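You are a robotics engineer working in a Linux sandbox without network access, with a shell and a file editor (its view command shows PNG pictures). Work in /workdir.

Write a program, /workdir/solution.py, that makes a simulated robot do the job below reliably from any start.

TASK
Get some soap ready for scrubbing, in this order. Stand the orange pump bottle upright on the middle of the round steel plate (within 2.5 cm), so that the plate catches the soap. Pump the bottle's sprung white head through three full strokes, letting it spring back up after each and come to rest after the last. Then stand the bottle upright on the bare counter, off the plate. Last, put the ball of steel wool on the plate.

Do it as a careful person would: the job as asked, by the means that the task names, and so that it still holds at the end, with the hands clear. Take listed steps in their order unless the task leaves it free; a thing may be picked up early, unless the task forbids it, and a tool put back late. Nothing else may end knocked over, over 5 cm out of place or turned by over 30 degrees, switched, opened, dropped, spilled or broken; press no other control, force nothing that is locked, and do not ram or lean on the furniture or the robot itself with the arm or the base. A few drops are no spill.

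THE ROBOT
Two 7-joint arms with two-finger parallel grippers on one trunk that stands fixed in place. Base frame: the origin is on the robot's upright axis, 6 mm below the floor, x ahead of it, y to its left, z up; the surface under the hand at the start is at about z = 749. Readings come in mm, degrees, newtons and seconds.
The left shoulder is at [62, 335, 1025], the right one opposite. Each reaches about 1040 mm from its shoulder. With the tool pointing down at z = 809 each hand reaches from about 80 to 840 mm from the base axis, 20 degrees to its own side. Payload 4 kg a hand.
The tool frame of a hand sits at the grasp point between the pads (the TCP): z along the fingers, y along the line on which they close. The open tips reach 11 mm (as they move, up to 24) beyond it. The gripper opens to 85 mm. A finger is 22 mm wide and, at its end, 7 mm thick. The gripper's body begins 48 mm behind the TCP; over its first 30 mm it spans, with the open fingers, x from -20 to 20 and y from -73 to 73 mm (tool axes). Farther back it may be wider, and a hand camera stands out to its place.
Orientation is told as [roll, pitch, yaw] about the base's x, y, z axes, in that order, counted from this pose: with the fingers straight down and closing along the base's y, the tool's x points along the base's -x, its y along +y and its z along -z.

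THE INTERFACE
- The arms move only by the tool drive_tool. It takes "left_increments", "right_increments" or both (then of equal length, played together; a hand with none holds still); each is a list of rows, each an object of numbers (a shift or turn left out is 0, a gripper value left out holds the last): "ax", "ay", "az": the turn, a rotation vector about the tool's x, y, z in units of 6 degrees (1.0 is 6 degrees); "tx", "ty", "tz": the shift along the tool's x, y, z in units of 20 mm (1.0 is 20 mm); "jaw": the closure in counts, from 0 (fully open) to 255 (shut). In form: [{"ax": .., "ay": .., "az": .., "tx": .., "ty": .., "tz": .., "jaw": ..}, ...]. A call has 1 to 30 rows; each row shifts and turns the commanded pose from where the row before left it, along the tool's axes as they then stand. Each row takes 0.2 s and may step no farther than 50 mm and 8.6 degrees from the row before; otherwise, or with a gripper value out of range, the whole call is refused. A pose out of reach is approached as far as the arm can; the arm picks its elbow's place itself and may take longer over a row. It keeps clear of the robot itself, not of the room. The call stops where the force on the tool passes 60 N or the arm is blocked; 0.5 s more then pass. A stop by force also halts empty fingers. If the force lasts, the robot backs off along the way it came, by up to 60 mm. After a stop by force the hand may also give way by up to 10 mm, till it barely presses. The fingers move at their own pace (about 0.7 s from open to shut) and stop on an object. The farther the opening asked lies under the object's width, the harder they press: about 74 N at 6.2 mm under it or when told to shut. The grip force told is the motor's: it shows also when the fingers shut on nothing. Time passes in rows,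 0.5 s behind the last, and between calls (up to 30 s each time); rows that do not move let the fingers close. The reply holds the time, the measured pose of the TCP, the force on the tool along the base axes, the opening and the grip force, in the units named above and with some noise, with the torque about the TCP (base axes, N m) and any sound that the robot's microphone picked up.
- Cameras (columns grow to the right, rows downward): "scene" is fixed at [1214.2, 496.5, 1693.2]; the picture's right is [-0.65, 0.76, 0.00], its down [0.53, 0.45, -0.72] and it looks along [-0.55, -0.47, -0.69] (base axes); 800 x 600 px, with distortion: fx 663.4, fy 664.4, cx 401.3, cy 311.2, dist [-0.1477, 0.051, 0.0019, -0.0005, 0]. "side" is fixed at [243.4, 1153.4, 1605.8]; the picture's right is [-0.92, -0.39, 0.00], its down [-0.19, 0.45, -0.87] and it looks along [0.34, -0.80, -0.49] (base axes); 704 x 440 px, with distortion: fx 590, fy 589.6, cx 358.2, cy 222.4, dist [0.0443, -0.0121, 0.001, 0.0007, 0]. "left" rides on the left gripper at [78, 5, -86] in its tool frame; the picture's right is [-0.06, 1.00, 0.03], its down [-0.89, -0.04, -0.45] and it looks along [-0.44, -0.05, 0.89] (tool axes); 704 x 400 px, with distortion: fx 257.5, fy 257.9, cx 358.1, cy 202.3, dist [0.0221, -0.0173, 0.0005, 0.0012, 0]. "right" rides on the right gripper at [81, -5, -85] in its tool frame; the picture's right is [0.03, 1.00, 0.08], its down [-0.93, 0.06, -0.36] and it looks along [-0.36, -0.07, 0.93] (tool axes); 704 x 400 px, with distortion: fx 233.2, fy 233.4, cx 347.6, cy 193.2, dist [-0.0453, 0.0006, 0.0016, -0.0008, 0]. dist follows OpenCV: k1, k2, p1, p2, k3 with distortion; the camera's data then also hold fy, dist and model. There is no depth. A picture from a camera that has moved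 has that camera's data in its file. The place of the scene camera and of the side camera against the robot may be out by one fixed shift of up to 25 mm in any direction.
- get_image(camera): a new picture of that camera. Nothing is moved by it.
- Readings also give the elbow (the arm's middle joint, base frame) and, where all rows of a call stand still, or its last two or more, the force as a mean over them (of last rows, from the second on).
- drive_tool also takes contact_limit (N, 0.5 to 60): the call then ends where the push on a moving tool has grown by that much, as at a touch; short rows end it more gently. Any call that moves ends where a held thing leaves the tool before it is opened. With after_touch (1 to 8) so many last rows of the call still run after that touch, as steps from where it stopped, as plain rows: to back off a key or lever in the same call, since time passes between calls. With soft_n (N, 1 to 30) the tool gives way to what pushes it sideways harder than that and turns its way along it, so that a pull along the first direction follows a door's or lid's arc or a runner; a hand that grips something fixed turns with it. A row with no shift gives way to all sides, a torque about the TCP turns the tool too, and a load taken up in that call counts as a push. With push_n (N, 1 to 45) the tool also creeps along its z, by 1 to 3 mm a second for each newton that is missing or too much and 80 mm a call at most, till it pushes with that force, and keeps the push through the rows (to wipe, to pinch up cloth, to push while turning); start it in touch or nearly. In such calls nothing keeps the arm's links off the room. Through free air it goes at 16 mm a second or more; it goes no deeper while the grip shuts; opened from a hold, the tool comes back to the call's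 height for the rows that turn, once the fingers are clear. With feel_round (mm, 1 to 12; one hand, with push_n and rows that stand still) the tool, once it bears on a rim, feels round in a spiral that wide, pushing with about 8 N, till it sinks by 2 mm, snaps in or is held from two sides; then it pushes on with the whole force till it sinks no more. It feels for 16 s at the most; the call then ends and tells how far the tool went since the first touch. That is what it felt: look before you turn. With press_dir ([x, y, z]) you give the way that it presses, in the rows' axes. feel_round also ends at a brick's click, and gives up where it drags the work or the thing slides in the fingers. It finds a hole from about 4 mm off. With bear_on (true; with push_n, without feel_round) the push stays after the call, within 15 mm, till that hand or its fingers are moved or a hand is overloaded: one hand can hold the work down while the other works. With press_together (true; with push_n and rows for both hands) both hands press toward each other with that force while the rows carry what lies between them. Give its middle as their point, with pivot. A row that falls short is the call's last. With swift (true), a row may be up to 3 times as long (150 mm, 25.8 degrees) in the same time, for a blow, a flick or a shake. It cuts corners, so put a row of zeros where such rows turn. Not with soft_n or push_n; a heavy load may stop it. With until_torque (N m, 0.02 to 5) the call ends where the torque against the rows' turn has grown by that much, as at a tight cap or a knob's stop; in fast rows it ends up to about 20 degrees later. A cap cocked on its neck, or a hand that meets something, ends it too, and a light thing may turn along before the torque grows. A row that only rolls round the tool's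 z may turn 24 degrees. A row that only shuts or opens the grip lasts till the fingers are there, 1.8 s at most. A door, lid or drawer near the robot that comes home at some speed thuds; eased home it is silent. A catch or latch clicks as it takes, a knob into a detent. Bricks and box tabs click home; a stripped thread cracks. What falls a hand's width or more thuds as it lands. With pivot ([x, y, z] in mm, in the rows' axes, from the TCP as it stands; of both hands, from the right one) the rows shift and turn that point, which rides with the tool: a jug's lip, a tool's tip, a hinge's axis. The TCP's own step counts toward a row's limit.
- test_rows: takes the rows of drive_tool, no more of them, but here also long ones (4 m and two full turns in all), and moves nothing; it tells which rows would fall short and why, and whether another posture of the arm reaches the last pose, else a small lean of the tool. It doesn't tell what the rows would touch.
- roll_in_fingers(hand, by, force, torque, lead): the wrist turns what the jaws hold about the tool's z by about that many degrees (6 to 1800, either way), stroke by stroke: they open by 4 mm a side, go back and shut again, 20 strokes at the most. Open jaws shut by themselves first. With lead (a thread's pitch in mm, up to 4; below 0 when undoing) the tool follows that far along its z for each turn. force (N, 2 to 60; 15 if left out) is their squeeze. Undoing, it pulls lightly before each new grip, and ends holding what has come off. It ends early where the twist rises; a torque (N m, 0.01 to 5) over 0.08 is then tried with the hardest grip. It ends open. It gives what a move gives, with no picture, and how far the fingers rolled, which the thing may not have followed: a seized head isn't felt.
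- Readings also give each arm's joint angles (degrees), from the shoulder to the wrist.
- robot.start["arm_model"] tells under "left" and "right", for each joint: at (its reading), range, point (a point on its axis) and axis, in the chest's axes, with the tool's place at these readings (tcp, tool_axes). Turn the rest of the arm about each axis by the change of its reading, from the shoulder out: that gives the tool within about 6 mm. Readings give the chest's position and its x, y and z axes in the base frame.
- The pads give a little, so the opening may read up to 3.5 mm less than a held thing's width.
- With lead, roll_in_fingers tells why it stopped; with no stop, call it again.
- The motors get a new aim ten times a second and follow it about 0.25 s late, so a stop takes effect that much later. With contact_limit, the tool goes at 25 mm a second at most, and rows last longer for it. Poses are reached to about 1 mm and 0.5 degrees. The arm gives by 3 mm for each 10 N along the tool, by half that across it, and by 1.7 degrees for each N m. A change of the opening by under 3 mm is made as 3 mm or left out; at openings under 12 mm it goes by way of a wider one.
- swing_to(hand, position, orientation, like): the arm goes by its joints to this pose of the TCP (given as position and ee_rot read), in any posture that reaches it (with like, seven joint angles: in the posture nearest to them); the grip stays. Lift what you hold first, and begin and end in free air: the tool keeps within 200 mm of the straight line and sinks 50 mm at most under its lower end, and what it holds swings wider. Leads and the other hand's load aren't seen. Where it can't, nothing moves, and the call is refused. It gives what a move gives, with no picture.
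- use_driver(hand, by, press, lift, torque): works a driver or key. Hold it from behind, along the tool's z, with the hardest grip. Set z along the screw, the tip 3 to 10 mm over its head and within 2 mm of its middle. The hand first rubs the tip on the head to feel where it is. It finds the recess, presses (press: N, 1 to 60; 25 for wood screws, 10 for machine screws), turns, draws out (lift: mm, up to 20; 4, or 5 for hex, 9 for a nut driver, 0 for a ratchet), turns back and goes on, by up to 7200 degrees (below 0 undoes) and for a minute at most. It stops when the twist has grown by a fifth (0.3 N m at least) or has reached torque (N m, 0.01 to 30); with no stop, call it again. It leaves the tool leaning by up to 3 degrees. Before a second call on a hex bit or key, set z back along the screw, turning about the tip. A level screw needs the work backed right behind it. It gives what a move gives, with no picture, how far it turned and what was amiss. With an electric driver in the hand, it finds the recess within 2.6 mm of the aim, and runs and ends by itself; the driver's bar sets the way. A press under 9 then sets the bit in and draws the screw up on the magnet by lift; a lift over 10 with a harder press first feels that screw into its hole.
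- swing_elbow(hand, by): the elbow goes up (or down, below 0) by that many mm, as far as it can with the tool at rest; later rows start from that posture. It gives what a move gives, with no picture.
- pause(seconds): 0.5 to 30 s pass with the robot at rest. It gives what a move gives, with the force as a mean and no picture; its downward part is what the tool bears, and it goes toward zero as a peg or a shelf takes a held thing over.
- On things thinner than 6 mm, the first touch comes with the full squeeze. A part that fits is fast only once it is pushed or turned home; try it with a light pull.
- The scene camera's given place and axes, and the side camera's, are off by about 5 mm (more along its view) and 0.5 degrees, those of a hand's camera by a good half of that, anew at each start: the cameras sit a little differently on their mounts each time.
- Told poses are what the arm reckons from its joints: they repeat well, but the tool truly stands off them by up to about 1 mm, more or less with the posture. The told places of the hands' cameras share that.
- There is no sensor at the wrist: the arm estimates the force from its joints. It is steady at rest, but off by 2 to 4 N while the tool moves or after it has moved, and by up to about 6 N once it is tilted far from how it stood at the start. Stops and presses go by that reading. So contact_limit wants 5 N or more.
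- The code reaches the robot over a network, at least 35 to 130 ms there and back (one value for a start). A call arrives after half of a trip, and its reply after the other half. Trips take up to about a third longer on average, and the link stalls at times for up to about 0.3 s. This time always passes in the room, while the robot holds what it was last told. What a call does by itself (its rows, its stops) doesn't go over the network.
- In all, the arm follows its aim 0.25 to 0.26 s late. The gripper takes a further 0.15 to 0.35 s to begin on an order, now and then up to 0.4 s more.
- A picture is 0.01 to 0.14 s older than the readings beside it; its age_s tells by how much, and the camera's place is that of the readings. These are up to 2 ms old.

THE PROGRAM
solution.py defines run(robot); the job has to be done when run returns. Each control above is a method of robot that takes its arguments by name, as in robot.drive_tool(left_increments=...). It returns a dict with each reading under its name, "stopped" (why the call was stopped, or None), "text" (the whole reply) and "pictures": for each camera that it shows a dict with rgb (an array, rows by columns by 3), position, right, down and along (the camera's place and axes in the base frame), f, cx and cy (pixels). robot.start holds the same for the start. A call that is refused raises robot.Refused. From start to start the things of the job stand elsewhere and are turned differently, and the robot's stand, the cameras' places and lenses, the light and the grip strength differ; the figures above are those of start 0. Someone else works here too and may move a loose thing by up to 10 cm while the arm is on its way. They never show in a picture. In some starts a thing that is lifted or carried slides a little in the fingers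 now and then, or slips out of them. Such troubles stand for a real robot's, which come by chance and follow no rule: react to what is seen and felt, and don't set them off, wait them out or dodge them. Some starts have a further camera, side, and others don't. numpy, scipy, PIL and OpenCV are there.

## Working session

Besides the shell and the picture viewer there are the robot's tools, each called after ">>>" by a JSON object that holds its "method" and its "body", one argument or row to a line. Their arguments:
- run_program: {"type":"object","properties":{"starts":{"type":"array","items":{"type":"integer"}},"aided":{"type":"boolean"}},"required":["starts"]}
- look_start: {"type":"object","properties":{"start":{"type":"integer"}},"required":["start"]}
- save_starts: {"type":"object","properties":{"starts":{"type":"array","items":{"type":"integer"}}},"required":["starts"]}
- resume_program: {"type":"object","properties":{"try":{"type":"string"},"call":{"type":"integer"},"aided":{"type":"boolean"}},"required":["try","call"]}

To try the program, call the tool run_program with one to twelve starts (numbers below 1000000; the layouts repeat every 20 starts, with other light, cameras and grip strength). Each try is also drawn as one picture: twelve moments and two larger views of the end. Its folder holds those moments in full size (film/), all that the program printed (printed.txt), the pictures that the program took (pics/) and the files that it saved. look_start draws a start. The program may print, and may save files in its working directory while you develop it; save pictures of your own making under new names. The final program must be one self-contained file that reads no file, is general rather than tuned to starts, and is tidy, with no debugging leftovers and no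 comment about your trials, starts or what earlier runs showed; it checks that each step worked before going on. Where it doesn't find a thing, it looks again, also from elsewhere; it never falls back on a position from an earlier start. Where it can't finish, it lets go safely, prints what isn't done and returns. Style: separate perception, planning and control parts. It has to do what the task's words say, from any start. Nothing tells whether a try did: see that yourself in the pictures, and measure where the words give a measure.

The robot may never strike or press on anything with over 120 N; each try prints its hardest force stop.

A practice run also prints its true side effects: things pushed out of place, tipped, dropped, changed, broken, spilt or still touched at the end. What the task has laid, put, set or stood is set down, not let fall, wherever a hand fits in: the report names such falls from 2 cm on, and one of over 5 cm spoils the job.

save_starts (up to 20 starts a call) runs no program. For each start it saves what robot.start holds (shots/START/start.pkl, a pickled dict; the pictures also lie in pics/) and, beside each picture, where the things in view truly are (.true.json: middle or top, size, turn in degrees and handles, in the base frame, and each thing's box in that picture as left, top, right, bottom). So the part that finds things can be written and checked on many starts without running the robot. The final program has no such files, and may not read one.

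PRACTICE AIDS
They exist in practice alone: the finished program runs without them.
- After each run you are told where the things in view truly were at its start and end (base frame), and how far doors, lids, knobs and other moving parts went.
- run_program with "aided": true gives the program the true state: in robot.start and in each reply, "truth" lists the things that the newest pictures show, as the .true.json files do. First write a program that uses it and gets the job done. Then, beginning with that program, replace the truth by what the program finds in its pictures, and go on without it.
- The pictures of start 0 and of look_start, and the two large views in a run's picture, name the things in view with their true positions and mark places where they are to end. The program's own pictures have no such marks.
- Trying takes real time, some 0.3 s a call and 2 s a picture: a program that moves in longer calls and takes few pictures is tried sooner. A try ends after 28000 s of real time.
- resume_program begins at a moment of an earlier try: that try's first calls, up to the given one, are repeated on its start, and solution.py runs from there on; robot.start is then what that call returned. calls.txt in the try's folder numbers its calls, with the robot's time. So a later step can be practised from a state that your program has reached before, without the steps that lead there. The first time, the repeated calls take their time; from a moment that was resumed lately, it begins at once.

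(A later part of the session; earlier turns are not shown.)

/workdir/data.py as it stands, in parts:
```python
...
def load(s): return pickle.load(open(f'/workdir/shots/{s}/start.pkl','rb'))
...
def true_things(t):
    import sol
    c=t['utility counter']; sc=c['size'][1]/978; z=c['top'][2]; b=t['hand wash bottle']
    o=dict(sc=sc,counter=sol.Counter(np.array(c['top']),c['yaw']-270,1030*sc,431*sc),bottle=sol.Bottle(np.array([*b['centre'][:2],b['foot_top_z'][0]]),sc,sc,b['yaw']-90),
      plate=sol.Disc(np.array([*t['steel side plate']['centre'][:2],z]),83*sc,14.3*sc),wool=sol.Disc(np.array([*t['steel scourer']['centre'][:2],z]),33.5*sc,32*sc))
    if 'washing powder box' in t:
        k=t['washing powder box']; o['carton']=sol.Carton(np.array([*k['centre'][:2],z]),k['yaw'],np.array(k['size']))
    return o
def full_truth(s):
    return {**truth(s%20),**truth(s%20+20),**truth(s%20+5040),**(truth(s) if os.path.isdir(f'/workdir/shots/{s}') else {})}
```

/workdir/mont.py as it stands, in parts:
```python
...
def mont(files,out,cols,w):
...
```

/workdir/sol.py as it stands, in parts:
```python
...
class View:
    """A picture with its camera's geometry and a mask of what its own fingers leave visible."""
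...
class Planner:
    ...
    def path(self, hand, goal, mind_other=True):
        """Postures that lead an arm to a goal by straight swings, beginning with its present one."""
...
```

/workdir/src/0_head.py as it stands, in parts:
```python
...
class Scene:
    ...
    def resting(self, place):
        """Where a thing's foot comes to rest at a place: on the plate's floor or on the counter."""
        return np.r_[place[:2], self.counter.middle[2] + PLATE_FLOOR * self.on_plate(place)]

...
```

>>> {"method": "run_program", "body": {
  "starts": [1,3,9,10],
  "aided": true
}}

```text
start 1: the program ran to its end; ended at 236 s after 160 calls; force stops 0; side effects: none; picture: runs/012_start1/film.png
truly, at the start (base frame, mm): hand wash bottle middle [548.0, -170.0, 835.0], turned -112.0 degrees; steel side plate middle [758.0, -307.0, 775.0], turned 79.0 degrees; hand wash pump middle [526.0, -161.0, 937.0], slid to -0.0 (shut 0.0, open 17.0); utility counter top [781.0, -74.0, 767.0], turned 133.0 degrees; steel scourer middle [902.0, 30.0, 785.0]; lantern charging cradle middle [515.0, -378.0, 781.0], turned -137.0 degrees; lantern charger wall switch middle [654.0, -512.0, 942.0], turned to -11.0 degrees (shut -11.0, open 11.0); lantern charging cradle plug middle [596.0, -574.0, 938.0], turned -137.0 degrees
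truly, at the end (base frame, mm): hand wash bottle middle [516.0, -172.0, 835.0], turned -137.0 degrees; steel side plate middle [758.0, -307.0, 775.0], turned 79.0 degrees; hand wash pump middle [501.0, -155.0, 937.0], slid to -0.0 (shut 0.0, open 17.0); utility counter top [781.0, -74.0, 767.0], turned 133.0 degrees; steel scourer middle [760.0, -307.0, 789.0]; checked towel middle [555.0, 593.0, 1040.0], its own corners [[668.0, 495.0, 896.0], [471.0, 709.0, 887.0], [438.0, 685.0, 895.0], [642.0, 481.0, 888.0]], 9% lying open
truly, parts that move: hand wash pump slides from 0 (shut) to 17 (open) mm: -0 at the start, -0 to 16.9 on the way, -0 at the end; lantern charger wall switch turns from -11 (shut) to 11 (open) degrees: -11 at the start, -11 to -11 on the way, -11 at the end; yard door bolt slides from 0 (shut) to 53 (open) mm: 0 at the start, 0 to 0 on the way, 0 at the end; top utility drawer slides from 0 (shut) to 338 (open) mm: 0 at the start, 0 to 0 on the way, 0 at the end
Done: find the things
Done: stand the bottle on the plate
Done: pump three full strokes
Done: stand the bottle on the bare counter
Done: put the steel wool on the plate

start 3: the program ran to its end; ended at 192 s after 144 calls; force stops 0; side effects: none; picture: runs/012_start3/film.png
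truly, at the start (base frame, mm): hand wash bottle middle [591.0, 159.0, 943.0], turned -81.0 degrees; steel side plate middle [467.0, 358.0, 883.0], turned 94.0 degrees; hand wash pump middle [568.0, 155.0, 1045.0], slid to -0.0 (shut 0.0, open 17.0); utility counter top [600.0, 428.0, 875.0], turned 174.0 degrees; steel scourer middle [432.0, 585.0, 893.0]; lantern charging cradle middle [602.0, 25.0, 891.0], turned -96.0 degrees; lantern charger wall switch middle [794.0, 16.0, 1076.0], turned to -11.0 degrees (shut -11.0, open 11.0); lantern charging cradle plug middle [792.0, -68.0, 1071.0], turned -96.0 degrees; yard door bolt middle [559.0, -329.0, 1183.0], slid to 0.0 (shut 0.0, open 53.0); lantern charging cradle cord middle [748.0, -52.0, 926.0]; washing powder box middle [732.0, 496.0, 1006.0], turned -125.0 degrees; clothes peg middle [565.0, 726.0, 885.0], turned 138.0 degrees; clothes peg middle [575.0, 749.0, 885.0], turned 136.0 degrees
truly, at the end (base frame, mm): hand wash bottle middle [452.0, 173.0, 943.0], turned -80.0 degrees; steel side plate middle [467.0, 358.0, 883.0], turned 94.0 degrees; hand wash pump middle [429.0, 168.0, 1045.0], slid to -0.0 (shut 0.0, open 17.0); utility counter top [600.0, 428.0, 875.0], turned 174.0 degrees; steel scourer middle [466.0, 359.0, 897.0]; yard door bolt middle [559.0, -329.0, 1183.0], slid to 0.0 (shut 0.0, open 53.0); washing powder box middle [732.0, 496.0, 1006.0], turned -125.0 degrees
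truly, parts that move: hand wash pump slides from 0 (shut) to 17 (open) mm: -0 at the start, -0 to 16.9 on the way, -0 at the end; lantern charger wall switch turns from -11 (shut) to 11 (open) degrees: -11 at the start, -11 to -11 on the way, -11 at the end; yard door bolt slides from 0 (shut) to 53 (open) mm: 0 at the start, 0 to 0 on the way, 0 at the end; top utility drawer slides from 0 (shut) to 337 (open) mm: 0 at the start, 0 to 0 on the way, 0 at the end
Done: find the things
Done: stand the bottle on the plate
Done: pump three full strokes
Done: stand the bottle on the bare counter
Done: put the steel wool on the plate

start 9: the program ran to its end; ended at 237 s after 153 calls; force stops 0; side effects: none; picture: runs/012_start9/film.png
truly, at the start (base frame, mm): hand wash bottle middle [710.0, 241.0, 842.0], turned -101.0 degrees; steel side plate middle [396.0, 402.0, 784.0], turned 167.0 degrees; hand wash pump middle [688.0, 245.0, 942.0], slid to -0.0 (shut 0.0, open 16.0); utility counter top [549.0, 472.0, 776.0], turned 176.0 degrees; steel scourer middle [550.0, 660.0, 794.0]; washing powder box middle [651.0, 529.0, 892.0], turned -149.0 degrees; yard door bolt middle [531.0, -267.0, 1048.0], slid to 0.0 (shut 0.0, open 51.0); lantern charging cradle middle [563.0, 79.0, 791.0], turned -94.0 degrees; lantern charging cradle plug middle [751.0, -6.0, 949.0], turned -94.0 degrees; lantern charger wall switch middle [750.0, 76.0, 953.0], turned to -11.0 degrees (shut -11.0, open 11.0); lantern charging cradle cord middle [710.0, 6.0, 817.0]; clothes peg middle [474.0, 763.0, 785.0], turned -170.0 degrees
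truly, at the end (base frame, mm): hand wash bottle middle [464.0, 238.0, 842.0], turned -20.0 degrees; steel side plate middle [397.0, 402.0, 784.0], turned 167.0 degrees; hand wash pump middle [456.0, 217.0, 942.0], slid to -0.0 (shut 0.0, open 16.0); utility counter top [549.0, 472.0, 776.0], turned 176.0 degrees; steel scourer middle [399.0, 402.0, 798.0]; yard door bolt middle [531.0, -267.0, 1048.0], slid to 0.0 (shut 0.0, open 51.0)
truly, parts that move: hand wash pump slides from 0 (shut) to 16 (open) mm: -0 at the start, -0 to 16.4 on the way, -0 at the end; yard door bolt slides from 0 (shut) to 51 (open) mm: 0 at the start, 0 to 0 on the way, 0 at the end; lantern charger wall switch turns from -11 (shut) to 11 (open) degrees: -11 at the start, -11 to -11 on the way, -11 at the end; bag clip arm turns from 0 (shut) to 60 (open) degrees: -0 at the start, -0 to -0 on the way, -0 at the end; top utility drawer slides from 0 (shut) to 329 (open) mm: 54.5 at the start, 54.5 to 54.5 on the way, 54.5 at the end
Done: find the things
Done: stand the bottle on the plate
Done: pump three full strokes
Done: stand the bottle on the bare counter
Done: put the steel wool on the plate

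start 10: the program ran to its end; ended at 203 s after 156 calls; force stops 0; side effects: none; picture: runs/012_start10/film.png
truly, at the start (base frame, mm): hand wash bottle middle [553.0, -101.0, 936.0], turned 78.0 degrees; steel side plate middle [729.0, -2.0, 877.0], turned 134.0 degrees; hand wash pump middle [575.0, -106.0, 1037.0], slid to -0.0 (shut 0.0, open 17.0); utility counter top [789.0, -68.0, 868.0], turned 137.0 degrees; steel scourer middle [959.0, 66.0, 887.0]; lantern charging cradle middle [552.0, -387.0, 885.0], turned -133.0 degrees
truly, at the end (base frame, mm): hand wash bottle middle [622.0, -144.0, 936.0], turned 77.0 degrees; steel side plate middle [730.0, -2.0, 877.0], turned 134.0 degrees; hand wash pump middle [644.0, -149.0, 1037.0], slid to -0.0 (shut 0.0, open 17.0); utility counter top [789.0, -68.0, 868.0], turned 137.0 degrees; steel scourer middle [732.0, -2.0, 891.0]; yard door bolt middle [307.0, -641.0, 1173.0], slid to 0.0 (shut 0.0, open 52.0); lantern charging cradle plug middle [646.0, -574.0, 1062.0], turned -133.0 degrees; lantern charging cradle middle [552.0, -387.0, 885.0], turned -133.0 degrees; lantern charger wall switch middle [698.0, -508.0, 1067.0], turned to -11.0 degrees (shut -11.0, open 11.0); lantern charging cradle cord middle [621.0, -535.0, 919.0]
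truly, parts that move: hand wash pump slides from 0 (shut) to 17 (open) mm: -0 at the start, -0 to 16.7 on the way, -0 at the end; lantern charger wall switch turns from -11 (shut) to 11 (open) degrees: -11 at the start, -11 to -11 on the way, -11 at the end; yard door bolt slides from 0 (shut) to 52 (open) mm: 0 at the start, 0 to 0 on the way, 0 at the end; top utility drawer slides from 0 (shut) to 333 (open) mm: 0 at the start, 0 to 0 on the way, 0 at the end
Done: find the things
Done: stand the bottle on the plate
Done: pump three full strokes
Done: stand the bottle on the bare counter
Done: put the steel wool on the plate
```

```bash
cd /workdir; grep -E "REFUSED|LIKE|STOPPED|False" runs/012_*/log.txt | cut -c1-170 | head -20; grep -h " pick " runs/012_*/log.txt | cut -c1-100
```

```text
runs/012_start10/log.txt:22 v7 LIKE off left [30.  3.  0. 80.  0. 52. 14.] [20.0, 3.1, -10.2, 80.0, 1.5, 52.1, 14.0]
runs/012_start9/log.txt:52 v12 STOPPED drive_tool stopped in row 5 (left hand): the held thing left the tool; the commanded pose is now the measured one
runs/012_start9/log.txt:52 v12 holds -> False (0.0s)
runs/012_start9/log.txt:97 v17 STOPPED drive_tool stopped in row 7 (left hand): the force on the tool changed by as much as was asked; the commanded pose now li
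27 v9 pick right tilt 10 cost 2.1 span 23 [ 42.  23.  26.  83.  -4.  69. 142.] (1.2s)
158 v19 pick right tilt 10 cost 2.1 span 23 [  5.  57. -11.  17.  18. 100. 127.] (0.9s)
191 v24 pick right tilt 40 cost 8.9 span 52 [ 28.  61.   3.  52.  10.  28. -19.] (1.0s)
25 v9 pick left tilt 30 cost 3.3 span 23 [ 59.  25.  11.  69.  15.  63. -42.] (1.0s)
40 v13 pick left tilt 30 cost 2.8 span 23 [ 59.  32.   8.  56.  16.  69. -43.] (1.0s)
140 v23 pick left tilt 30 cost 3.0 span 23 [ 32.  35.   3.  51.   8.  66. -19.] (0.7s)
166 v28 pick left tilt 50 cost 10.2 span 51 [18. 53.  2. 60.  1. 17. -3.] (0.4s)
29 v9 pick left tilt 10 cost 2.0 span 23 [ 23.  26.   2.  57.   4.  89. -29.] (1.0s)
44 v13 pick left tilt 0 cost 1.3 span 23 [ 20.  27.  -0.  53.   0. 100. -30.] (1.1s)
130 v23 pick left tilt 0 cost 1.2 span 23 [-1. 13.  5. 74. -1. 94. -5.] (1.9s)
157 v28 pick left tilt 15 cost 5.8 span 52 [-37.  36.  -1.  67.  -2.  91.  -9.] (2.1s)
29 v9 pick left tilt 30 cost 3.4 span 23 [  22.   23.   23.   90.  -21.   40. -160.] (0.7s)
57 v13 pick left tilt 30 cost 3.6 span 23 [ -8.  26. -24.  87.  21.  41. 161.] (0.3s)
163 v23 pick left tilt 0 cost 1.6 span 23 [-12.   6.  -1. 101.   0.  73. 122.] (2.0s)
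192 v28 pick left tilt 15 cost 5.1 span 51 [-47.  49.  -7.  63. -10.  73. -74.] (1.9s)
```

>>> {"method": "run_program", "body": {
  "starts": [2,4,5,6,7,28,11,12,13,15,16,17],
  "aided": true
}}

```text
start 2: the program ran to its end; ended at 211 s after 153 calls; force stops 0; side effects: none; picture: runs/013_start2/film.png
truly, at the start (base frame, mm): hand wash bottle middle [702.0, -131.0, 927.0], turned 15.0 degrees; steel side plate middle [662.0, 74.0, 867.0], turned -132.0 degrees; hand wash pump middle [708.0, -154.0, 1028.0], slid to -0.0 (shut 0.0, open 17.0); utility counter top [751.0, 42.0, 859.0], turned 139.0 degrees; steel scourer middle [759.0, 225.0, 877.0]; lantern charging cradle middle [524.0, -287.0, 875.0], turned -131.0 degrees; yard door bolt middle [287.0, -552.0, 1162.0], slid to 0.0 (shut 0.0, open 52.0); lantern charger wall switch middle [675.0, -404.0, 1057.0], turned to -11.0 degrees (shut -11.0, open 11.0)
truly, at the end (base frame, mm): hand wash bottle middle [539.0, -67.0, 927.0], turned 14.0 degrees; steel side plate middle [662.0, 73.0, 867.0], turned -132.0 degrees; hand wash pump middle [544.0, -89.0, 1028.0], slid to -0.0 (shut 0.0, open 17.0); utility counter top [751.0, 42.0, 859.0], turned 139.0 degrees; steel scourer middle [663.0, 72.0, 881.0]; yard door bolt middle [287.0, -552.0, 1162.0], slid to 0.0 (shut 0.0, open 52.0)
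truly, parts that move: hand wash pump slides from 0 (shut) to 17 (open) mm: -0 at the start, -0 to 16.8 on the way, -0 at the end; yard door bolt slides from 0 (shut) to 52 (open) mm: 0 at the start, 0 to 0 on the way, 0 at the end; lantern charger wall switch turns from -11 (shut) to 11 (open) degrees: -11 at the start, -11 to -11 on the way, -11 at the end; top utility drawer slides from 0 (shut) to 336 (open) mm: 0 at the start, 0 to 0 on the way, 0 at the end
Done: find the things
Done: stand the bottle on the plate
Done: pump three full strokes
Done: stand the bottle on the bare counter
Done: put the steel wool on the plate

start 4: the program ran to its end; ended at 189 s after 140 calls; force stops 0; side effects: none; picture: runs/013_start4/film.png
truly, at the start (base frame, mm): hand wash bottle middle [702.0, -89.0, 824.0], turned 32.0 degrees; steel side plate middle [591.0, 62.0, 771.0], turned 43.0 degrees; hand wash pump middle [713.0, -107.0, 914.0], slid to -0.0 (shut 0.0, open 15.0); utility counter top [734.0, 45.0, 763.0], turned 140.0 degrees; steel scourer middle [786.0, 223.0, 780.0]; checked towel middle [462.0, 606.0, 1061.0], its own corners [[571.0, 532.0, 936.0], [378.0, 702.0, 929.0], [348.0, 673.0, 927.0], [552.0, 518.0, 923.0]], 9% lying open; lantern charger wall switch middle [670.0, -354.0, 942.0], turned to -11.0 degrees (shut -11.0, open 11.0); yard door bolt middle [324.0, -489.0, 1037.0], slid to 0.0 (shut 0.0, open 47.0); lantern charging cradle plug middle [626.0, -415.0, 937.0], turned -130.0 degrees; lantern charging cradle middle [533.0, -251.0, 778.0], turned -130.0 degrees; lantern charging cradle cord middle [602.0, -381.0, 809.0]
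truly, at the end (base frame, mm): hand wash bottle middle [469.0, -85.0, 824.0], turned 32.0 degrees; steel side plate middle [591.0, 62.0, 771.0], turned 43.0 degrees; hand wash pump middle [480.0, -103.0, 914.0], slid to -0.0 (shut 0.0, open 15.0); utility counter top [734.0, 45.0, 763.0], turned 140.0 degrees; steel scourer middle [591.0, 63.0, 783.0]; yard door bolt middle [324.0, -489.0, 1037.0], slid to 0.0 (shut 0.0, open 47.0)
truly, parts that move: hand wash pump slides from 0 (shut) to 15 (open) mm: -0 at the start, -0 to 15 on the way, -0 at the end; lantern charger wall switch turns from -11 (shut) to 11 (open) degrees: -11 at the start, -11 to -11 on the way, -11 at the end; yard door bolt slides from 0 (shut) to 47 (open) mm: 0 at the start, 0 to 0 on the way, 0 at the end; top utility drawer slides from 0 (shut) to 300 (open) mm: 0 at the start, 0 to 0 on the way, 0 at the end
Done: find the things
Done: stand the bottle on the plate
Done: pump three full strokes
Done: stand the bottle on the bare counter
Done: put the steel wool on the plate

start 5: the program ran to its end; ended at 226 s after 162 calls; force stops 0; side effects: none; picture: runs/013_start5/film.png
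truly, at the start (base frame, mm): hand wash bottle middle [287.0, -227.0, 753.0], turned -125.0 degrees; steel side plate middle [648.0, 57.0, 699.0], turned -118.0 degrees; hand wash pump middle [270.0, -215.0, 844.0], slid to -0.0 (shut 0.0, open 15.0); utility counter top [720.0, -28.0, 692.0], turned 136.0 degrees; steel scourer middle [809.0, 107.0, 708.0]; lantern charger wall switch middle [625.0, -424.0, 853.0], turned to -11.0 degrees (shut -11.0, open 11.0); lantern charging cradle plug middle [576.0, -482.0, 849.0], turned -134.0 degrees; lantern charging cradle middle [496.0, -311.0, 705.0], turned -134.0 degrees; checked towel middle [488.0, 558.0, 947.0], its own corners [[595.0, 474.0, 819.0], [409.0, 656.0, 809.0], [379.0, 637.0, 819.0], [571.0, 464.0, 810.0]], 9% lying open; lantern charging cradle cord middle [556.0, -450.0, 729.0]
truly, at the end (base frame, mm): hand wash bottle middle [517.0, -67.0, 753.0], turned -176.0 degrees; steel side plate middle [648.0, 57.0, 699.0], turned -118.0 degrees; hand wash pump middle [515.0, -47.0, 844.0], slid to -0.0 (shut 0.0, open 15.0); utility counter top [720.0, -28.0, 692.0], turned 136.0 degrees; steel scourer middle [649.0, 57.0, 712.0]; checked towel middle [488.0, 558.0, 947.0], its own corners [[595.0, 474.0, 819.0], [409.0, 656.0, 809.0], [379.0, 637.0, 819.0], [571.0, 464.0, 810.0]], 9% lying open; yard door bolt middle [267.0, -534.0, 939.0], slid to 0.0 (shut 0.0, open 47.0)
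truly, parts that move: hand wash pump slides from 0 (shut) to 15 (open) mm: -0 at the start, -0 to 15.1 on the way, -0 at the end; lantern charger wall switch turns from -11 (shut) to 11 (open) degrees: -11 at the start, -11 to -11 on the way, -11 at the end; yard door bolt slides from 0 (shut) to 47 (open) mm: 0 at the start, 0 to 0 on the way, 0 at the end; top utility drawer slides from 0 (shut) to 302 (open) mm: 0 at the start, 0 to 0 on the way, 0 at the end
Done: find the things
Done: stand the bottle on the plate
Done: pump three full strokes
Done: stand the bottle on the bare counter
Done: put the steel wool on the plate

start 6: the program ran to its end; ended at 192 s after 138 calls; force stops 0; side effects: none; picture: runs/013_start6/film.png
truly, at the start (base frame, mm): hand wash bottle middle [510.0, -89.0, 880.0], turned 97.0 degrees; steel side plate middle [663.0, 163.0, 821.0], turned -143.0 degrees; hand wash pump middle [532.0, -86.0, 980.0], slid to -0.0 (shut 0.0, open 17.0); utility counter top [764.0, 75.0, 813.0], turned 140.0 degrees; steel scourer middle [921.0, 222.0, 831.0]; lantern charging cradle middle [543.0, -252.0, 829.0], turned -130.0 degrees; lantern charger wall switch middle [694.0, -365.0, 1003.0], turned to -11.0 degrees (shut -11.0, open 11.0); lantern charging cradle plug middle [645.0, -432.0, 999.0], turned -130.0 degrees; lantern charging cradle cord middle [618.0, -396.0, 860.0]; yard door bolt middle [312.0, -515.0, 1105.0], slid to 0.0 (shut 0.0, open 52.0)
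truly, at the end (base frame, mm): hand wash bottle middle [616.0, -9.0, 880.0], turned 97.0 degrees; steel side plate middle [663.0, 163.0, 821.0], turned -143.0 degrees; hand wash pump middle [639.0, -6.0, 980.0], slid to -0.0 (shut 0.0, open 17.0); utility counter top [764.0, 75.0, 813.0], turned 140.0 degrees; steel scourer middle [665.0, 163.0, 835.0]; checked towel middle [463.0, 695.0, 1126.0], its own corners [[583.0, 614.0, 988.0], [369.0, 799.0, 979.0], [338.0, 769.0, 979.0], [562.0, 597.0, 975.0]], 10% lying open; yard door bolt middle [312.0, -515.0, 1105.0], slid to 0.0 (shut 0.0, open 52.0)
truly, parts that move: hand wash pump slides from 0 (shut) to 17 (open) mm: -0 at the start, -0 to 16.5 on the way, -0 at the end; lantern charger wall switch turns from -11 (shut) to 11 (open) degrees: -11 at the start, -11 to -11 on the way, -11 at the end; yard door bolt slides from 0 (shut) to 52 (open) mm: 0 at the start, 0 to 0 on the way, 0 at the end; top utility drawer slides from 0 (shut) to 331 (open) mm: 28.9 at the start, 28.9 to 28.9 on the way, 28.9 at the end
Done: find the things
Done: stand the bottle on the plate
Done: pump three full strokes
Done: stand the bottle on the bare counter
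Done: put the steel wool on the plate

start 7: the program ran to its end; ended at 202 s after 152 calls; force stops 0; side effects: hand wash tipped; hand wash was dropped, not set down; picture: runs/013_start7/film.png
truly, at the start (base frame, mm): hand wash bottle middle [411.0, -149.0, 787.0], turned -80.0 degrees; steel side plate middle [704.0, -122.0, 731.0], turned -88.0 degrees; hand wash pump middle [390.0, -152.0, 880.0], slid to -0.0 (shut 0.0, open 15.0); utility counter top [731.0, 52.0, 724.0], turned 142.0 degrees; steel scourer middle [629.0, 150.0, 741.0]; yard door bolt middle [325.0, -512.0, 979.0], slid to 0.0 (shut 0.0, open 48.0); lantern charging cradle plug middle [634.0, -426.0, 886.0], turned -128.0 degrees; lantern charger wall switch middle [677.0, -362.0, 890.0], turned to -11.0 degrees (shut -11.0, open 11.0); lantern charging cradle middle [533.0, -260.0, 738.0], turned -128.0 degrees; lantern charging cradle cord middle [609.0, -395.0, 763.0]
truly, at the end (base frame, mm): hand wash bottle middle [552.0, -112.0, 757.0], turned -95.0 degrees; steel side plate middle [713.0, -153.0, 731.0], turned -82.0 degrees; hand wash pump middle [644.0, -127.0, 779.0], slid to -0.0 (shut 0.0, open 15.0); utility counter top [731.0, 52.0, 724.0], turned 142.0 degrees; steel scourer middle [698.0, -119.0, 745.0]; yard door bolt middle [325.0, -512.0, 979.0], slid to 0.0 (shut 0.0, open 48.0)
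truly, parts that move: hand wash pump slides from 0 (shut) to 15 (open) mm: -0 at the start, -0 to 15.5 on the way, -0 at the end; yard door bolt slides from 0 (shut) to 48 (open) mm: 0 at the start, 0 to 0 on the way, 0 at the end; lantern charger wall switch turns from -11 (shut) to 11 (open) degrees: -11 at the start, -11 to -11 on the way, -11 at the end; top utility drawer slides from 0 (shut) to 309 (open) mm: 0 at the start, 0 to 0 on the way, 0 at the end
Done: find the things
Done: stand the bottle on the plate
Done: pump three full strokes
Done: stand the bottle on the bare counter
Stopped because the arm cannot carry the wool to its place. Not done: put the steel wool on the plate

start 28: the program ran to its end; ended at 204 s after 144 calls; force stops 0; side effects: none; picture: runs/013_start28/film.png
truly, at the start (base frame, mm): hand wash bottle middle [375.0, -241.0, 824.0], turned 107.0 degrees; steel side plate middle [732.0, -179.0, 769.0], turned 109.0 degrees; hand wash pump middle [395.0, -235.0, 916.0], slid to -0.0 (shut 0.0, open 15.0); utility counter top [775.0, -14.0, 762.0], turned 133.0 degrees; steel scourer middle [699.0, 87.0, 779.0]; yard door bolt middle [301.0, -506.0, 1030.0], slid to 0.0 (shut 0.0, open 48.0); lantern charging cradle plug middle [614.0, -466.0, 933.0], turned -137.0 degrees; lantern charger wall switch middle [665.0, -410.0, 937.0], turned to -11.0 degrees (shut -11.0, open 11.0); lantern charging cradle middle [539.0, -290.0, 777.0], turned -137.0 degrees; lantern charging cradle cord middle [593.0, -430.0, 805.0]
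truly, at the end (base frame, mm): hand wash bottle middle [437.0, -179.0, 824.0], turned 106.0 degrees; steel side plate middle [732.0, -179.0, 769.0], turned 109.0 degrees; hand wash pump middle [457.0, -174.0, 916.0], slid to -0.0 (shut 0.0, open 15.0); utility counter top [775.0, -14.0, 762.0], turned 133.0 degrees; steel scourer middle [733.0, -179.0, 782.0]; checked towel middle [565.0, 582.0, 1049.0], its own corners [[670.0, 493.0, 920.0], [490.0, 683.0, 908.0], [461.0, 668.0, 921.0], [645.0, 484.0, 911.0]], 9% lying open; yard door bolt middle [301.0, -506.0, 1030.0], slid to 0.0 (shut 0.0, open 48.0)
truly, parts that move: hand wash pump slides from 0 (shut) to 15 (open) mm: -0 at the start, -0 to 15.2 on the way, -0 at the end; yard door bolt slides from 0 (shut) to 48 (open) mm: 0 at the start, 0 to 0 on the way, 0 at the end; lantern charger wall switch turns from -11 (shut) to 11 (open) degrees: -11 at the start, -11 to -11 on the way, -11 at the end; top utility drawer slides from 0 (shut) to 304 (open) mm: 0 at the start, 0 to 0 on the way, 0 at the end
Done: find the things
Done: stand the bottle on the plate
Done: pump three full strokes
Done: stand the bottle on the bare counter
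Done: put the steel wool on the plate

start 11: the program ran to its end; ended at 205 s after 151 calls; force stops 0; side effects: none; picture: runs/013_start11/film.png
truly, at the start (base frame, mm): hand wash bottle middle [602.0, -76.0, 777.0], turned -177.0 degrees; steel side plate middle [730.0, 86.0, 722.0], turned 46.0 degrees; hand wash pump middle [600.0, -55.0, 869.0], slid to -0.0 (shut 0.0, open 15.0); utility counter top [748.0, 48.0, 715.0], turned 139.0 degrees; steel scourer middle [837.0, 184.0, 732.0]; lantern charger wall switch middle [674.0, -358.0, 882.0], turned to -11.0 degrees (shut -11.0, open 11.0); lantern charging cradle plug middle [628.0, -419.0, 878.0], turned -131.0 degrees; lantern charging cradle middle [537.0, -250.0, 729.0], turned -131.0 degrees; lantern charging cradle cord middle [605.0, -387.0, 754.0]; yard door bolt middle [319.0, -488.0, 970.0], slid to 0.0 (shut 0.0, open 48.0)
truly, at the end (base frame, mm): hand wash bottle middle [671.0, -71.0, 777.0], turned -152.0 degrees; steel side plate middle [730.0, 86.0, 722.0], turned 46.0 degrees; hand wash pump middle [662.0, -52.0, 869.0], slid to -0.0 (shut 0.0, open 15.0); utility counter top [748.0, 48.0, 715.0], turned 139.0 degrees; steel scourer middle [730.0, 86.0, 736.0]; yard door bolt middle [319.0, -488.0, 970.0], slid to 0.0 (shut 0.0, open 48.0)
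truly, parts that move: hand wash pump slides from 0 (shut) to 15 (open) mm: -0 at the start, -0 to 15.3 on the way, -0 at the end; lantern charger wall switch turns from -11 (shut) to 11 (open) degrees: -11 at the start, -11 to -11 on the way, -11 at the end; yard door bolt slides from 0 (shut) to 48 (open) mm: 0 at the start, 0 to 0 on the way, 0 at the end; top utility drawer slides from 0 (shut) to 305 (open) mm: 0 at the start, 0 to 0 on the way, 0 at the end
Done: find the things
Done: stand the bottle on the plate
Done: pump three full strokes
Done: stand the bottle on the bare counter
Done: put the steel wool on the plate

start 12: the program ran to its end; ended at 217 s after 151 calls; force stops 0; side effects: none; picture: runs/013_start12/film.png
truly, at the start (base frame, mm): hand wash bottle middle [525.0, -133.0, 839.0], turned -21.0 degrees; steel side plate middle [717.0, 33.0, 778.0], turned 125.0 degrees; hand wash pump middle [517.0, -155.0, 941.0], slid to -0.0 (shut 0.0, open 17.0); utility counter top [850.0, -54.0, 770.0], turned 138.0 degrees; steel scourer middle [787.0, 166.0, 788.0]; lantern charging cradle middle [610.0, -381.0, 784.0], turned -132.0 degrees
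truly, at the end (base frame, mm): hand wash bottle middle [756.0, -144.0, 839.0], turned -21.0 degrees; steel side plate middle [717.0, 33.0, 778.0], turned 125.0 degrees; hand wash pump middle [747.0, -166.0, 941.0], slid to -0.0 (shut 0.0, open 17.0); utility counter top [850.0, -54.0, 770.0], turned 138.0 degrees; steel scourer middle [718.0, 32.0, 792.0]; yard door bolt middle [363.0, -642.0, 1040.0], slid to 0.0 (shut 0.0, open 53.0)
truly, parts that move: hand wash pump slides from 0 (shut) to 17 (open) mm: -0 at the start, -0 to 17 on the way, -0 at the end; lantern charger wall switch turns from -11 (shut) to 11 (open) degrees: -11 at the start, -11 to -11 on the way, -11 at the end; yard door bolt slides from 0 (shut) to 53 (open) mm: 0 at the start, 0 to 0 on the way, 0 at the end; top utility drawer slides from 0 (shut) to 340 (open) mm: 0 at the start, 0 to 0 on the way, 0 at the end
Done: find the things
Done: stand the bottle on the plate
Done: pump three full strokes
Done: stand the bottle on the bare counter
Done: put the steel wool on the plate

start 13: the program ran to its end; ended at 206 s after 147 calls; force stops 0; side effects: none; picture: runs/013_start13/film.png
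truly, at the start (base frame, mm): hand wash bottle middle [363.0, -215.0, 770.0], turned -98.0 degrees; steel side plate middle [643.0, 25.0, 716.0], turned 28.0 degrees; hand wash pump middle [343.0, -212.0, 862.0], slid to -0.0 (shut 0.0, open 15.0); utility counter top [761.0, 63.0, 708.0], turned 139.0 degrees; steel scourer middle [793.0, 173.0, 725.0]; yard door bolt middle [334.0, -470.0, 958.0], slid to 0.0 (shut 0.0, open 47.0); lantern charging cradle plug middle [642.0, -401.0, 867.0], turned -131.0 degrees; lantern charger wall switch middle [688.0, -340.0, 871.0], turned to -11.0 degrees (shut -11.0, open 11.0); lantern charging cradle middle [552.0, -233.0, 722.0], turned -131.0 degrees; lantern charging cradle cord middle [619.0, -370.0, 746.0]
truly, at the end (base frame, mm): hand wash bottle middle [676.0, -141.0, 770.0], turned -99.0 degrees; steel side plate middle [643.0, 25.0, 716.0], turned 28.0 degrees; hand wash pump middle [655.0, -137.0, 862.0], slid to -0.0 (shut 0.0, open 15.0); utility counter top [761.0, 63.0, 708.0], turned 139.0 degrees; steel scourer middle [644.0, 23.0, 729.0]; yard door bolt middle [334.0, -470.0, 958.0], slid to 0.0 (shut 0.0, open 47.0)
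truly, parts that move: hand wash pump slides from 0 (shut) to 15 (open) mm: -0 at the start, -0 to 15.2 on the way, -0 at the end; yard door bolt slides from 0 (shut) to 47 (open) mm: 0 at the start, 0 to 0 on the way, 0 at the end; lantern charger wall switch turns from -11 (shut) to 11 (open) degrees: -11 at the start, -11 to -11 on the way, -11 at the end; top utility drawer slides from 0 (shut) to 304 (open) mm: 0 at the start, 0 to 0 on the way, 0 at the end
Done: find the things
Done: stand the bottle on the plate
Done: pump three full strokes
Done: stand the bottle on the bare counter
Done: put the steel wool on the plate

start 15: the program ran to its end; ended at 204 s after 157 calls; force stops 0; side effects: none; picture: runs/013_start15/film.png
truly, at the start (base frame, mm): hand wash bottle middle [692.0, -136.0, 720.0], turned 128.0 degrees; steel side plate middle [655.0, 81.0, 667.0], turned 4.0 degrees; hand wash pump middle [707.0, -124.0, 809.0], slid to -0.0 (shut 0.0, open 15.0); utility counter top [775.0, 43.0, 660.0], turned 135.0 degrees; steel scourer middle [783.0, 263.0, 676.0]; lantern charging cradle plug middle [634.0, -400.0, 810.0], turned -135.0 degrees; lantern charger wall switch middle [682.0, -344.0, 814.0], turned to -11.0 degrees (shut -11.0, open 11.0); lantern charging cradle middle [556.0, -233.0, 673.0], turned -135.0 degrees; lantern charging cradle cord middle [614.0, -370.0, 695.0]; checked towel middle [550.0, 615.0, 900.0], its own corners [[652.0, 534.0, 774.0], [471.0, 713.0, 766.0], [443.0, 689.0, 772.0], [631.0, 522.0, 766.0]], 10% lying open
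truly, at the end (base frame, mm): hand wash bottle middle [720.0, -69.0, 720.0], turned 128.0 degrees; steel side plate middle [655.0, 82.0, 667.0], turned 4.0 degrees; hand wash pump middle [736.0, -57.0, 809.0], slid to -0.0 (shut 0.0, open 15.0); utility counter top [775.0, 43.0, 660.0], turned 135.0 degrees; steel scourer middle [655.0, 80.0, 680.0]; yard door bolt middle [332.0, -451.0, 895.0], slid to 0.0 (shut 0.0, open 46.0)
truly, parts that move: hand wash pump slides from 0 (shut) to 15 (open) mm: -0 at the start, -0 to 14.8 on the way, -0 at the end; lantern charger wall switch turns from -11 (shut) to 11 (open) degrees: -11 at the start, -11 to -11 on the way, -11 at the end; yard door bolt slides from 0 (shut) to 46 (open) mm: 0 at the start, 0 to 0 on the way, 0 at the end; top utility drawer slides from 0 (shut) to 295 (open) mm: 0 at the start, 0 to 0 on the way, 0 at the end; middle utility drawer slides from 0 (shut) to 295 (open) mm: 0 at the start, 0 to 0 on the way, 0 at the end; laundry cupboard door turns from 0 (shut) to 105 (open) degrees: 0 at the start, 0 to 0 on the way, 0 at the end
Done: find the things
Done: stand the bottle on the plate
Done: pump three full strokes
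Done: stand the bottle on the bare counter
Done: put the steel wool on the plate

start 16: the program ran to its end; ended at 192 s after 148 calls; force stops 0; side effects: none; picture: runs/013_start16/film.png
truly, at the start (base frame, mm): hand wash bottle middle [613.0, -155.0, 830.0], turned -114.0 degrees; steel side plate middle [739.0, -57.0, 777.0], turned 130.0 degrees; hand wash pump middle [594.0, -146.0, 919.0], slid to -0.0 (shut 0.0, open 15.0); utility counter top [807.0, -10.0, 769.0], turned 136.0 degrees; steel scourer middle [883.0, 152.0, 786.0]; yard door bolt middle [370.0, -515.0, 1041.0], slid to 0.0 (shut 0.0, open 46.0); lantern charging cradle plug middle [673.0, -459.0, 942.0], turned -134.0 degrees; lantern charger wall switch middle [720.0, -401.0, 946.0], turned to -11.0 degrees (shut -11.0, open 11.0); lantern charging cradle middle [591.0, -291.0, 784.0], turned -134.0 degrees; lantern charging cradle cord middle [652.0, -424.0, 815.0]; checked towel middle [569.0, 564.0, 1065.0], its own corners [[670.0, 486.0, 942.0], [490.0, 666.0, 940.0], [463.0, 636.0, 927.0], [655.0, 467.0, 928.0]], 9% lying open
truly, at the end (base frame, mm): hand wash bottle middle [741.0, -222.0, 830.0], turned -114.0 degrees; steel side plate middle [739.0, -56.0, 777.0], turned 130.0 degrees; hand wash pump middle [722.0, -214.0, 919.0], slid to -0.0 (shut 0.0, open 15.0); utility counter top [807.0, -10.0, 769.0], turned 136.0 degrees; steel scourer middle [739.0, -57.0, 789.0]; yard door bolt middle [370.0, -515.0, 1041.0], slid to 0.0 (shut 0.0, open 46.0)
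truly, parts that move: hand wash pump slides from 0 (shut) to 15 (open) mm: -0 at the start, -0 to 14.9 on the way, -0 at the end; yard door bolt slides from 0 (shut) to 46 (open) mm: 0 at the start, 0 to 0 on the way, 0 at the end; lantern charger wall switch turns from -11 (shut) to 11 (open) degrees: -11 at the start, -11 to -11 on the way, -11 at the end; top utility drawer slides from 0 (shut) to 297 (open) mm: 45.5 at the start, 45.5 to 45.5 on the way, 45.5 at the end; bag clip arm turns from 0 (shut) to 60 (open) degrees: -0 at the start, -0 to -0 on the way, -0 at the end
Done: find the things
Done: stand the bottle on the plate
Done: pump three full strokes
Done: stand the bottle on the bare counter
Done: put the steel wool on the plate

start 17: the program crashed; ended at 27 s after 11 calls; force stops 0; side effects: none; picture: runs/013_start17/film.png
truly, at the start (base frame, mm): hand wash bottle middle [498.0, -177.0, 839.0], turned 24.0 degrees; steel side plate middle [649.0, 81.0, 779.0], turned -136.0 degrees; hand wash pump middle [507.0, -198.0, 941.0], slid to -0.0 (shut 0.0, open 17.0); utility counter top [811.0, 67.0, 771.0], turned 142.0 degrees; steel scourer middle [765.0, 302.0, 789.0]; yard door bolt middle [369.0, -548.0, 1048.0], slid to 0.0 (shut 0.0, open 53.0)
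truly, at the end (base frame, mm): hand wash bottle middle [498.0, -177.0, 839.0], turned 24.0 degrees; steel side plate middle [649.0, 81.0, 779.0], turned -136.0 degrees; hand wash pump middle [507.0, -198.0, 941.0], slid to -0.0 (shut 0.0, open 17.0); utility counter top [811.0, 67.0, 771.0], turned 142.0 degrees; steel scourer middle [765.0, 302.0, 789.0]; yard door bolt middle [369.0, -548.0, 1048.0], slid to 0.0 (shut 0.0, open 53.0); checked towel middle [484.0, 689.0, 1057.0], its own corners [[611.0, 610.0, 914.0], [384.0, 791.0, 905.0], [353.0, 761.0, 911.0], [587.0, 594.0, 904.0]], 9% lying open
truly, parts that move: hand wash pump slides from 0 (shut) to 17 (open) mm: -0 at the start, -0 to -0 on the way, -0 at the end; yard door bolt slides from 0 (shut) to 53 (open) mm: 0 at the start, 0 to 0 on the way, 0 at the end
Traceback (most recent call last):
  File "solution.py", line 1318, in run
    JOB.clear(); SPY.clear(); SPY.append(Spy(robot)); _run(SPY[0])
                                                      ~~~~^^^^^^^^
  File "solution.py", line 1237, in run
    steps[0][1]()
    ~~~~~~~~~~~^^
  File "solution.py", line 1062, in survey
    self.scene = survey_scene(self.views, self.scene)
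                 ~~~~~~~~~~~~^^^^^^^^^^^^^^^^^^^^^^^^
  File "solution.py", line 1298, in g
    t = time.process_time(); r = f(*a, **k); log(name, *show(r, *a), f'({time.process_time() - t:.1f}s)'); return r
                                 ~^^^^^^^^^
  File "solution.py", line 1289, in survey_scene
    S.clutter = Clutter(c, 5, np.minimum(apart(g, np.array(SPY[0].T['lantern charging cradle']['centre'])) - 65, c.to_local(g)[..., 0] + 290))
                                                           ~~~~~~~~^^^^^^^^^^^^^^^^^^^^^^^^^^^
KeyError: 'lantern charging cradle'
```

```bash
cd /workdir; grep -E "REFUSED|LIKE|STOPPED|False" runs/013_*/log.txt | cut -c9-150; grep -B7 -A5 "left the tool" runs/013_start7/log.txt | cut -c1-120; grep -B3 -A4 "left the tool" runs/012_start9/log.txt | cut -c1-120;  grep -h "slid" runs/01[123]_*/log.txt | sed 's/.*slid//;s/(.*//' | tr -d '\n'; python -c "
import pickle,glob
for f in sorted(glob.glob('runs/013_start7/v*.pkl'))[-7:-5]:
    d=pickle.load(open(f,'rb')); print(f,d['tag'],d['T']['hand wash bottle'])"
```

```text
_start11/log.txt:106 v18 STOPPED drive_tool stopped in row 1 (left hand): the arm was blocked; the commanded pose is now the measured one
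_start11/log.txt:136 v19 STOPPED drive_tool stopped in row 1 (left hand): the arm was blocked; the commanded pose is now the measured one
_start12/log.txt:48 v12 STOPPED drive_tool stopped in row 5 (right hand): the held thing left the tool; the commanded pose is now the measured
_start12/log.txt:48 v12 holds -> False (0.0s)
_start28/log.txt:17 v6 LIKE off right [ 29.   1.  20.  79.  -1.  84. -57.] [15.2, 1.6, 5.4, 79.0, -0.6, 84.2, -58.0]
_start7/log.txt:10 v6 LIKE off right [  0.   2. -33.  86.   8.  95.  71.] [-7.9, 2.1, -41.7, 86.3, 8.9, 94.9, 71.0]
_start7/log.txt:161 v22 STOPPED drive_tool stopped in row 13 (right hand): the held thing left the tool; the commanded pose is now the measure
_start7/log.txt:161 v22 holds -> False (0.0s)
_start7/log.txt:192 v27 STOPPED drive_tool stopped in row 6 (left hand): the force on the tool changed by as much as was asked; the commanded 
153 v21 find_again bottle [ 705. -121.  728.] -170 err [0. 0. 0.] 0 (0.0s)
155 v21   drv r 10 [703.5, -120.6, 888.3] [-0.2, -0.1, 0.2] 62.4 0.0 -0.0 0
155 v22 find_again bottle [ 705. -121.  728.] -170 err [0. 0. 0.] 0 (0.0s)
158 v22   drv r 3 [703.5, -120.8, 888.8] [-0.1, -0.6, 0.7] 20.8 25.7 -0.0 0
158 v22 holds -> True (0.0s)
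158 v22 carry [ 408.6 -165.7  724. ] turn 0 cost 2.4 (0.1s)
161 v22   drv r 29 [593.9, -91.5, 927.3] [1.2, 1.4, 1.5] 0.0 20.4 -0.0 89
161 v22 STOPPED drive_tool stopped in row 13 (right hand): the held thing left the tool; the commanded pose is now the m
161 v22 holds -> False (0.0s)
162 v22   drv r 3 [594.1, -91.5, 927.3] [0.7, 1.1, 1.2] 62.4 0.1 -0.0 89
165 v22   drv r 8 [577.1, -94.3, 1021.3] [0.9, 0.8, 0.3] 62.4 0.1 -0.0 89
165 v23 find_again bottle [630.  25. 708.] -61 err [0. 0. 0.] 0 (0.0s)
165 v23 find_again plate [ 703. -124.  724.] 0 err [0. 0. 0.] 0 (0.0s)
51 v12 holds -> True (0.0s)
51 v12 carry [396. 402. 780.] turn -50 cost 0.2 (0.0s)
52 v12   drv l 30 [691.4, 249.0, 985.1] [0.5, -0.4, 1.5] 0.0 64.7 -0.0 0
52 v12 STOPPED drive_tool stopped in row 5 (left hand): the held thing left the tool; the commanded pose is now the meas
52 v12 holds -> False (0.0s)
54 v12   drv l 3 [691.4, 249.4, 985.2] [0.6, -0.4, 2.1] 62.0 0.1 -0.0 0
57 v12   drv l 8 [644.2, 259.7, 1067.5] [0.3, 1.0, -1.2] 62.0 0.1 -0.0 0
57 v13 find_again bottle [722. 245. 776.] -185 err [0. 0. 0.] 0 (0.0s)
 [-0.4  0.2 -0.3]  [ 0.7 -0.1 -0.4]  [0.5 0.2 0.2]  [ 0.1 -0.5  0.2]  [-0.1 -1.1 -0.5]  [-0.3  0.8  0.1]  [ 0.2  0.3 -0.2]  [-0.1 -1.  -1.2]  [ 0.4 -0.  -0.2]  [ 0.1 -0.8 -0.7]  [-0.1 -1.  -0.5]  [ 0.5 -0.2 -4.6]  [-0.   0.1  0.6]  [ 0.3 -0.5 -0.1]  [ 0.1  0.4 -0.4]  [-0.3 -0.2  0.2]  [ 0.6 -0.1  0.6]  [ 0.9 -0.1  0.1]  [ 9.2  7.7 -6. ]  [-0.2 -0.1  0.8]  [ 5.9 -3.3 -9.4]  [-0.5 -0.5  0.1]  [ 0.4 -1.  -0.2]  [ 0.2 -0.5 -0.5]  [ 2.9  1.  -4.3]  [ 0.2  1.6 -0.1]  [ 1.1 -0.8 -0.3]  [0.2 0.1 0.1]  [-0.2  4.7 -8.3]  [0.2 0.3 0.7]  [-0.  -1.3 -0.5]  [ 1.1  0.6 -0.7]  [ 0.3  0.2 -3.1] runs/013_start7/v021.pkl ['stand_bottle_aside', 'move', 'take', 'approach'] {'name': 'hand wash bottle', 'centre': [705.0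, -121.0, 791.0], 'size': [68.0, 68.0, 126.0], 'yaw': -80.0, 'tilt': 0, 'foot_top_z': [728.0, 853.0]}
runs/013_start7/v022.pkl ['stand_bottle_aside', 'move', 'take', 'approach'] {'name': 'hand wash bottle', 'centre': [705.0, -121.0, 791.0], 'size': [68.0, 68.0, 126.0], 'yaw': -80.0, 'tilt': 0, 'foot_top_z': [728.0, 853.0]}
```

```bash
cd /workdir && cat >> data.py <<'E'
def runs(*pats): return sorted(r for p in (pats or ['01[1-9]_*','0[2-9]?_*']) for r in glob.glob('/workdir/runs/'+p) if os.path.exists(r+'/v009.pkl'))
def shot(f):
    import sol,cv2
    d=pickle.load(open(f,'rb')); p=dict(d['pic']); p['rgb']=cv2.imdecode(p['rgb'],1); v=sol.View(d['cam'],p,d['st']); v.d=d; v.f=f; return v
def shots(r): return [shot(f) for f in sorted(glob.glob(r+'/v*.pkl'))]
_L={}
def layout_truth(r):
    s=int(r.split('start')[-1].split('/')[0])%20
    if s not in _L:
        t=full_truth(s)
        for q in runs('01[1-4]_*'):
            if int(q.split('start')[-1])%20==s:
                T=pickle.load(open(sorted(glob.glob(q+'/v*.pkl'))[-1],'rb'))['T']
                if 'washing powder box' in T: t['washing powder box']=T['washing powder box']
        _L[s]=t
    return _L[s]
def scene_of(v):
    import sol
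    T=true_things({**layout_truth(v.f),**v.d['T']}); T.pop('sc'); S=sol.Scene(**T); S.wool.foot=S.resting(S.wool.foot); return S
E
python -c "
from data import *; from mont import mont
print([r.split('start')[-1] for r in runs() if 'washing powder box' in layout_truth(r)])
ims=[]
for r in ['012_start1','012_start10','013_start6','013_start15']:
    V=shots('runs/'+r); tg=lambda *k:[v for v in V if all(x in v.d['tag'] for x in k)]
    ims+=[v.rgb[...,::-1] for v in (V[6],V[8],tg('stand_bottle_on_plate','approach')[0],tg('stand_bottle_on_plate','carry')[0],tg('pump')[-1],tg('lay_wool_on_plate','approach')[0],tg('lay_wool_on_plate','approach')[-1],V[-1])]
mont(ims,'m1.png',4,440)"
```

```text
['0', '14', '1', '10', '3', '9', '11', '12', '13', '15', '16', '2', '28', '4', '5', '6', '7']
```

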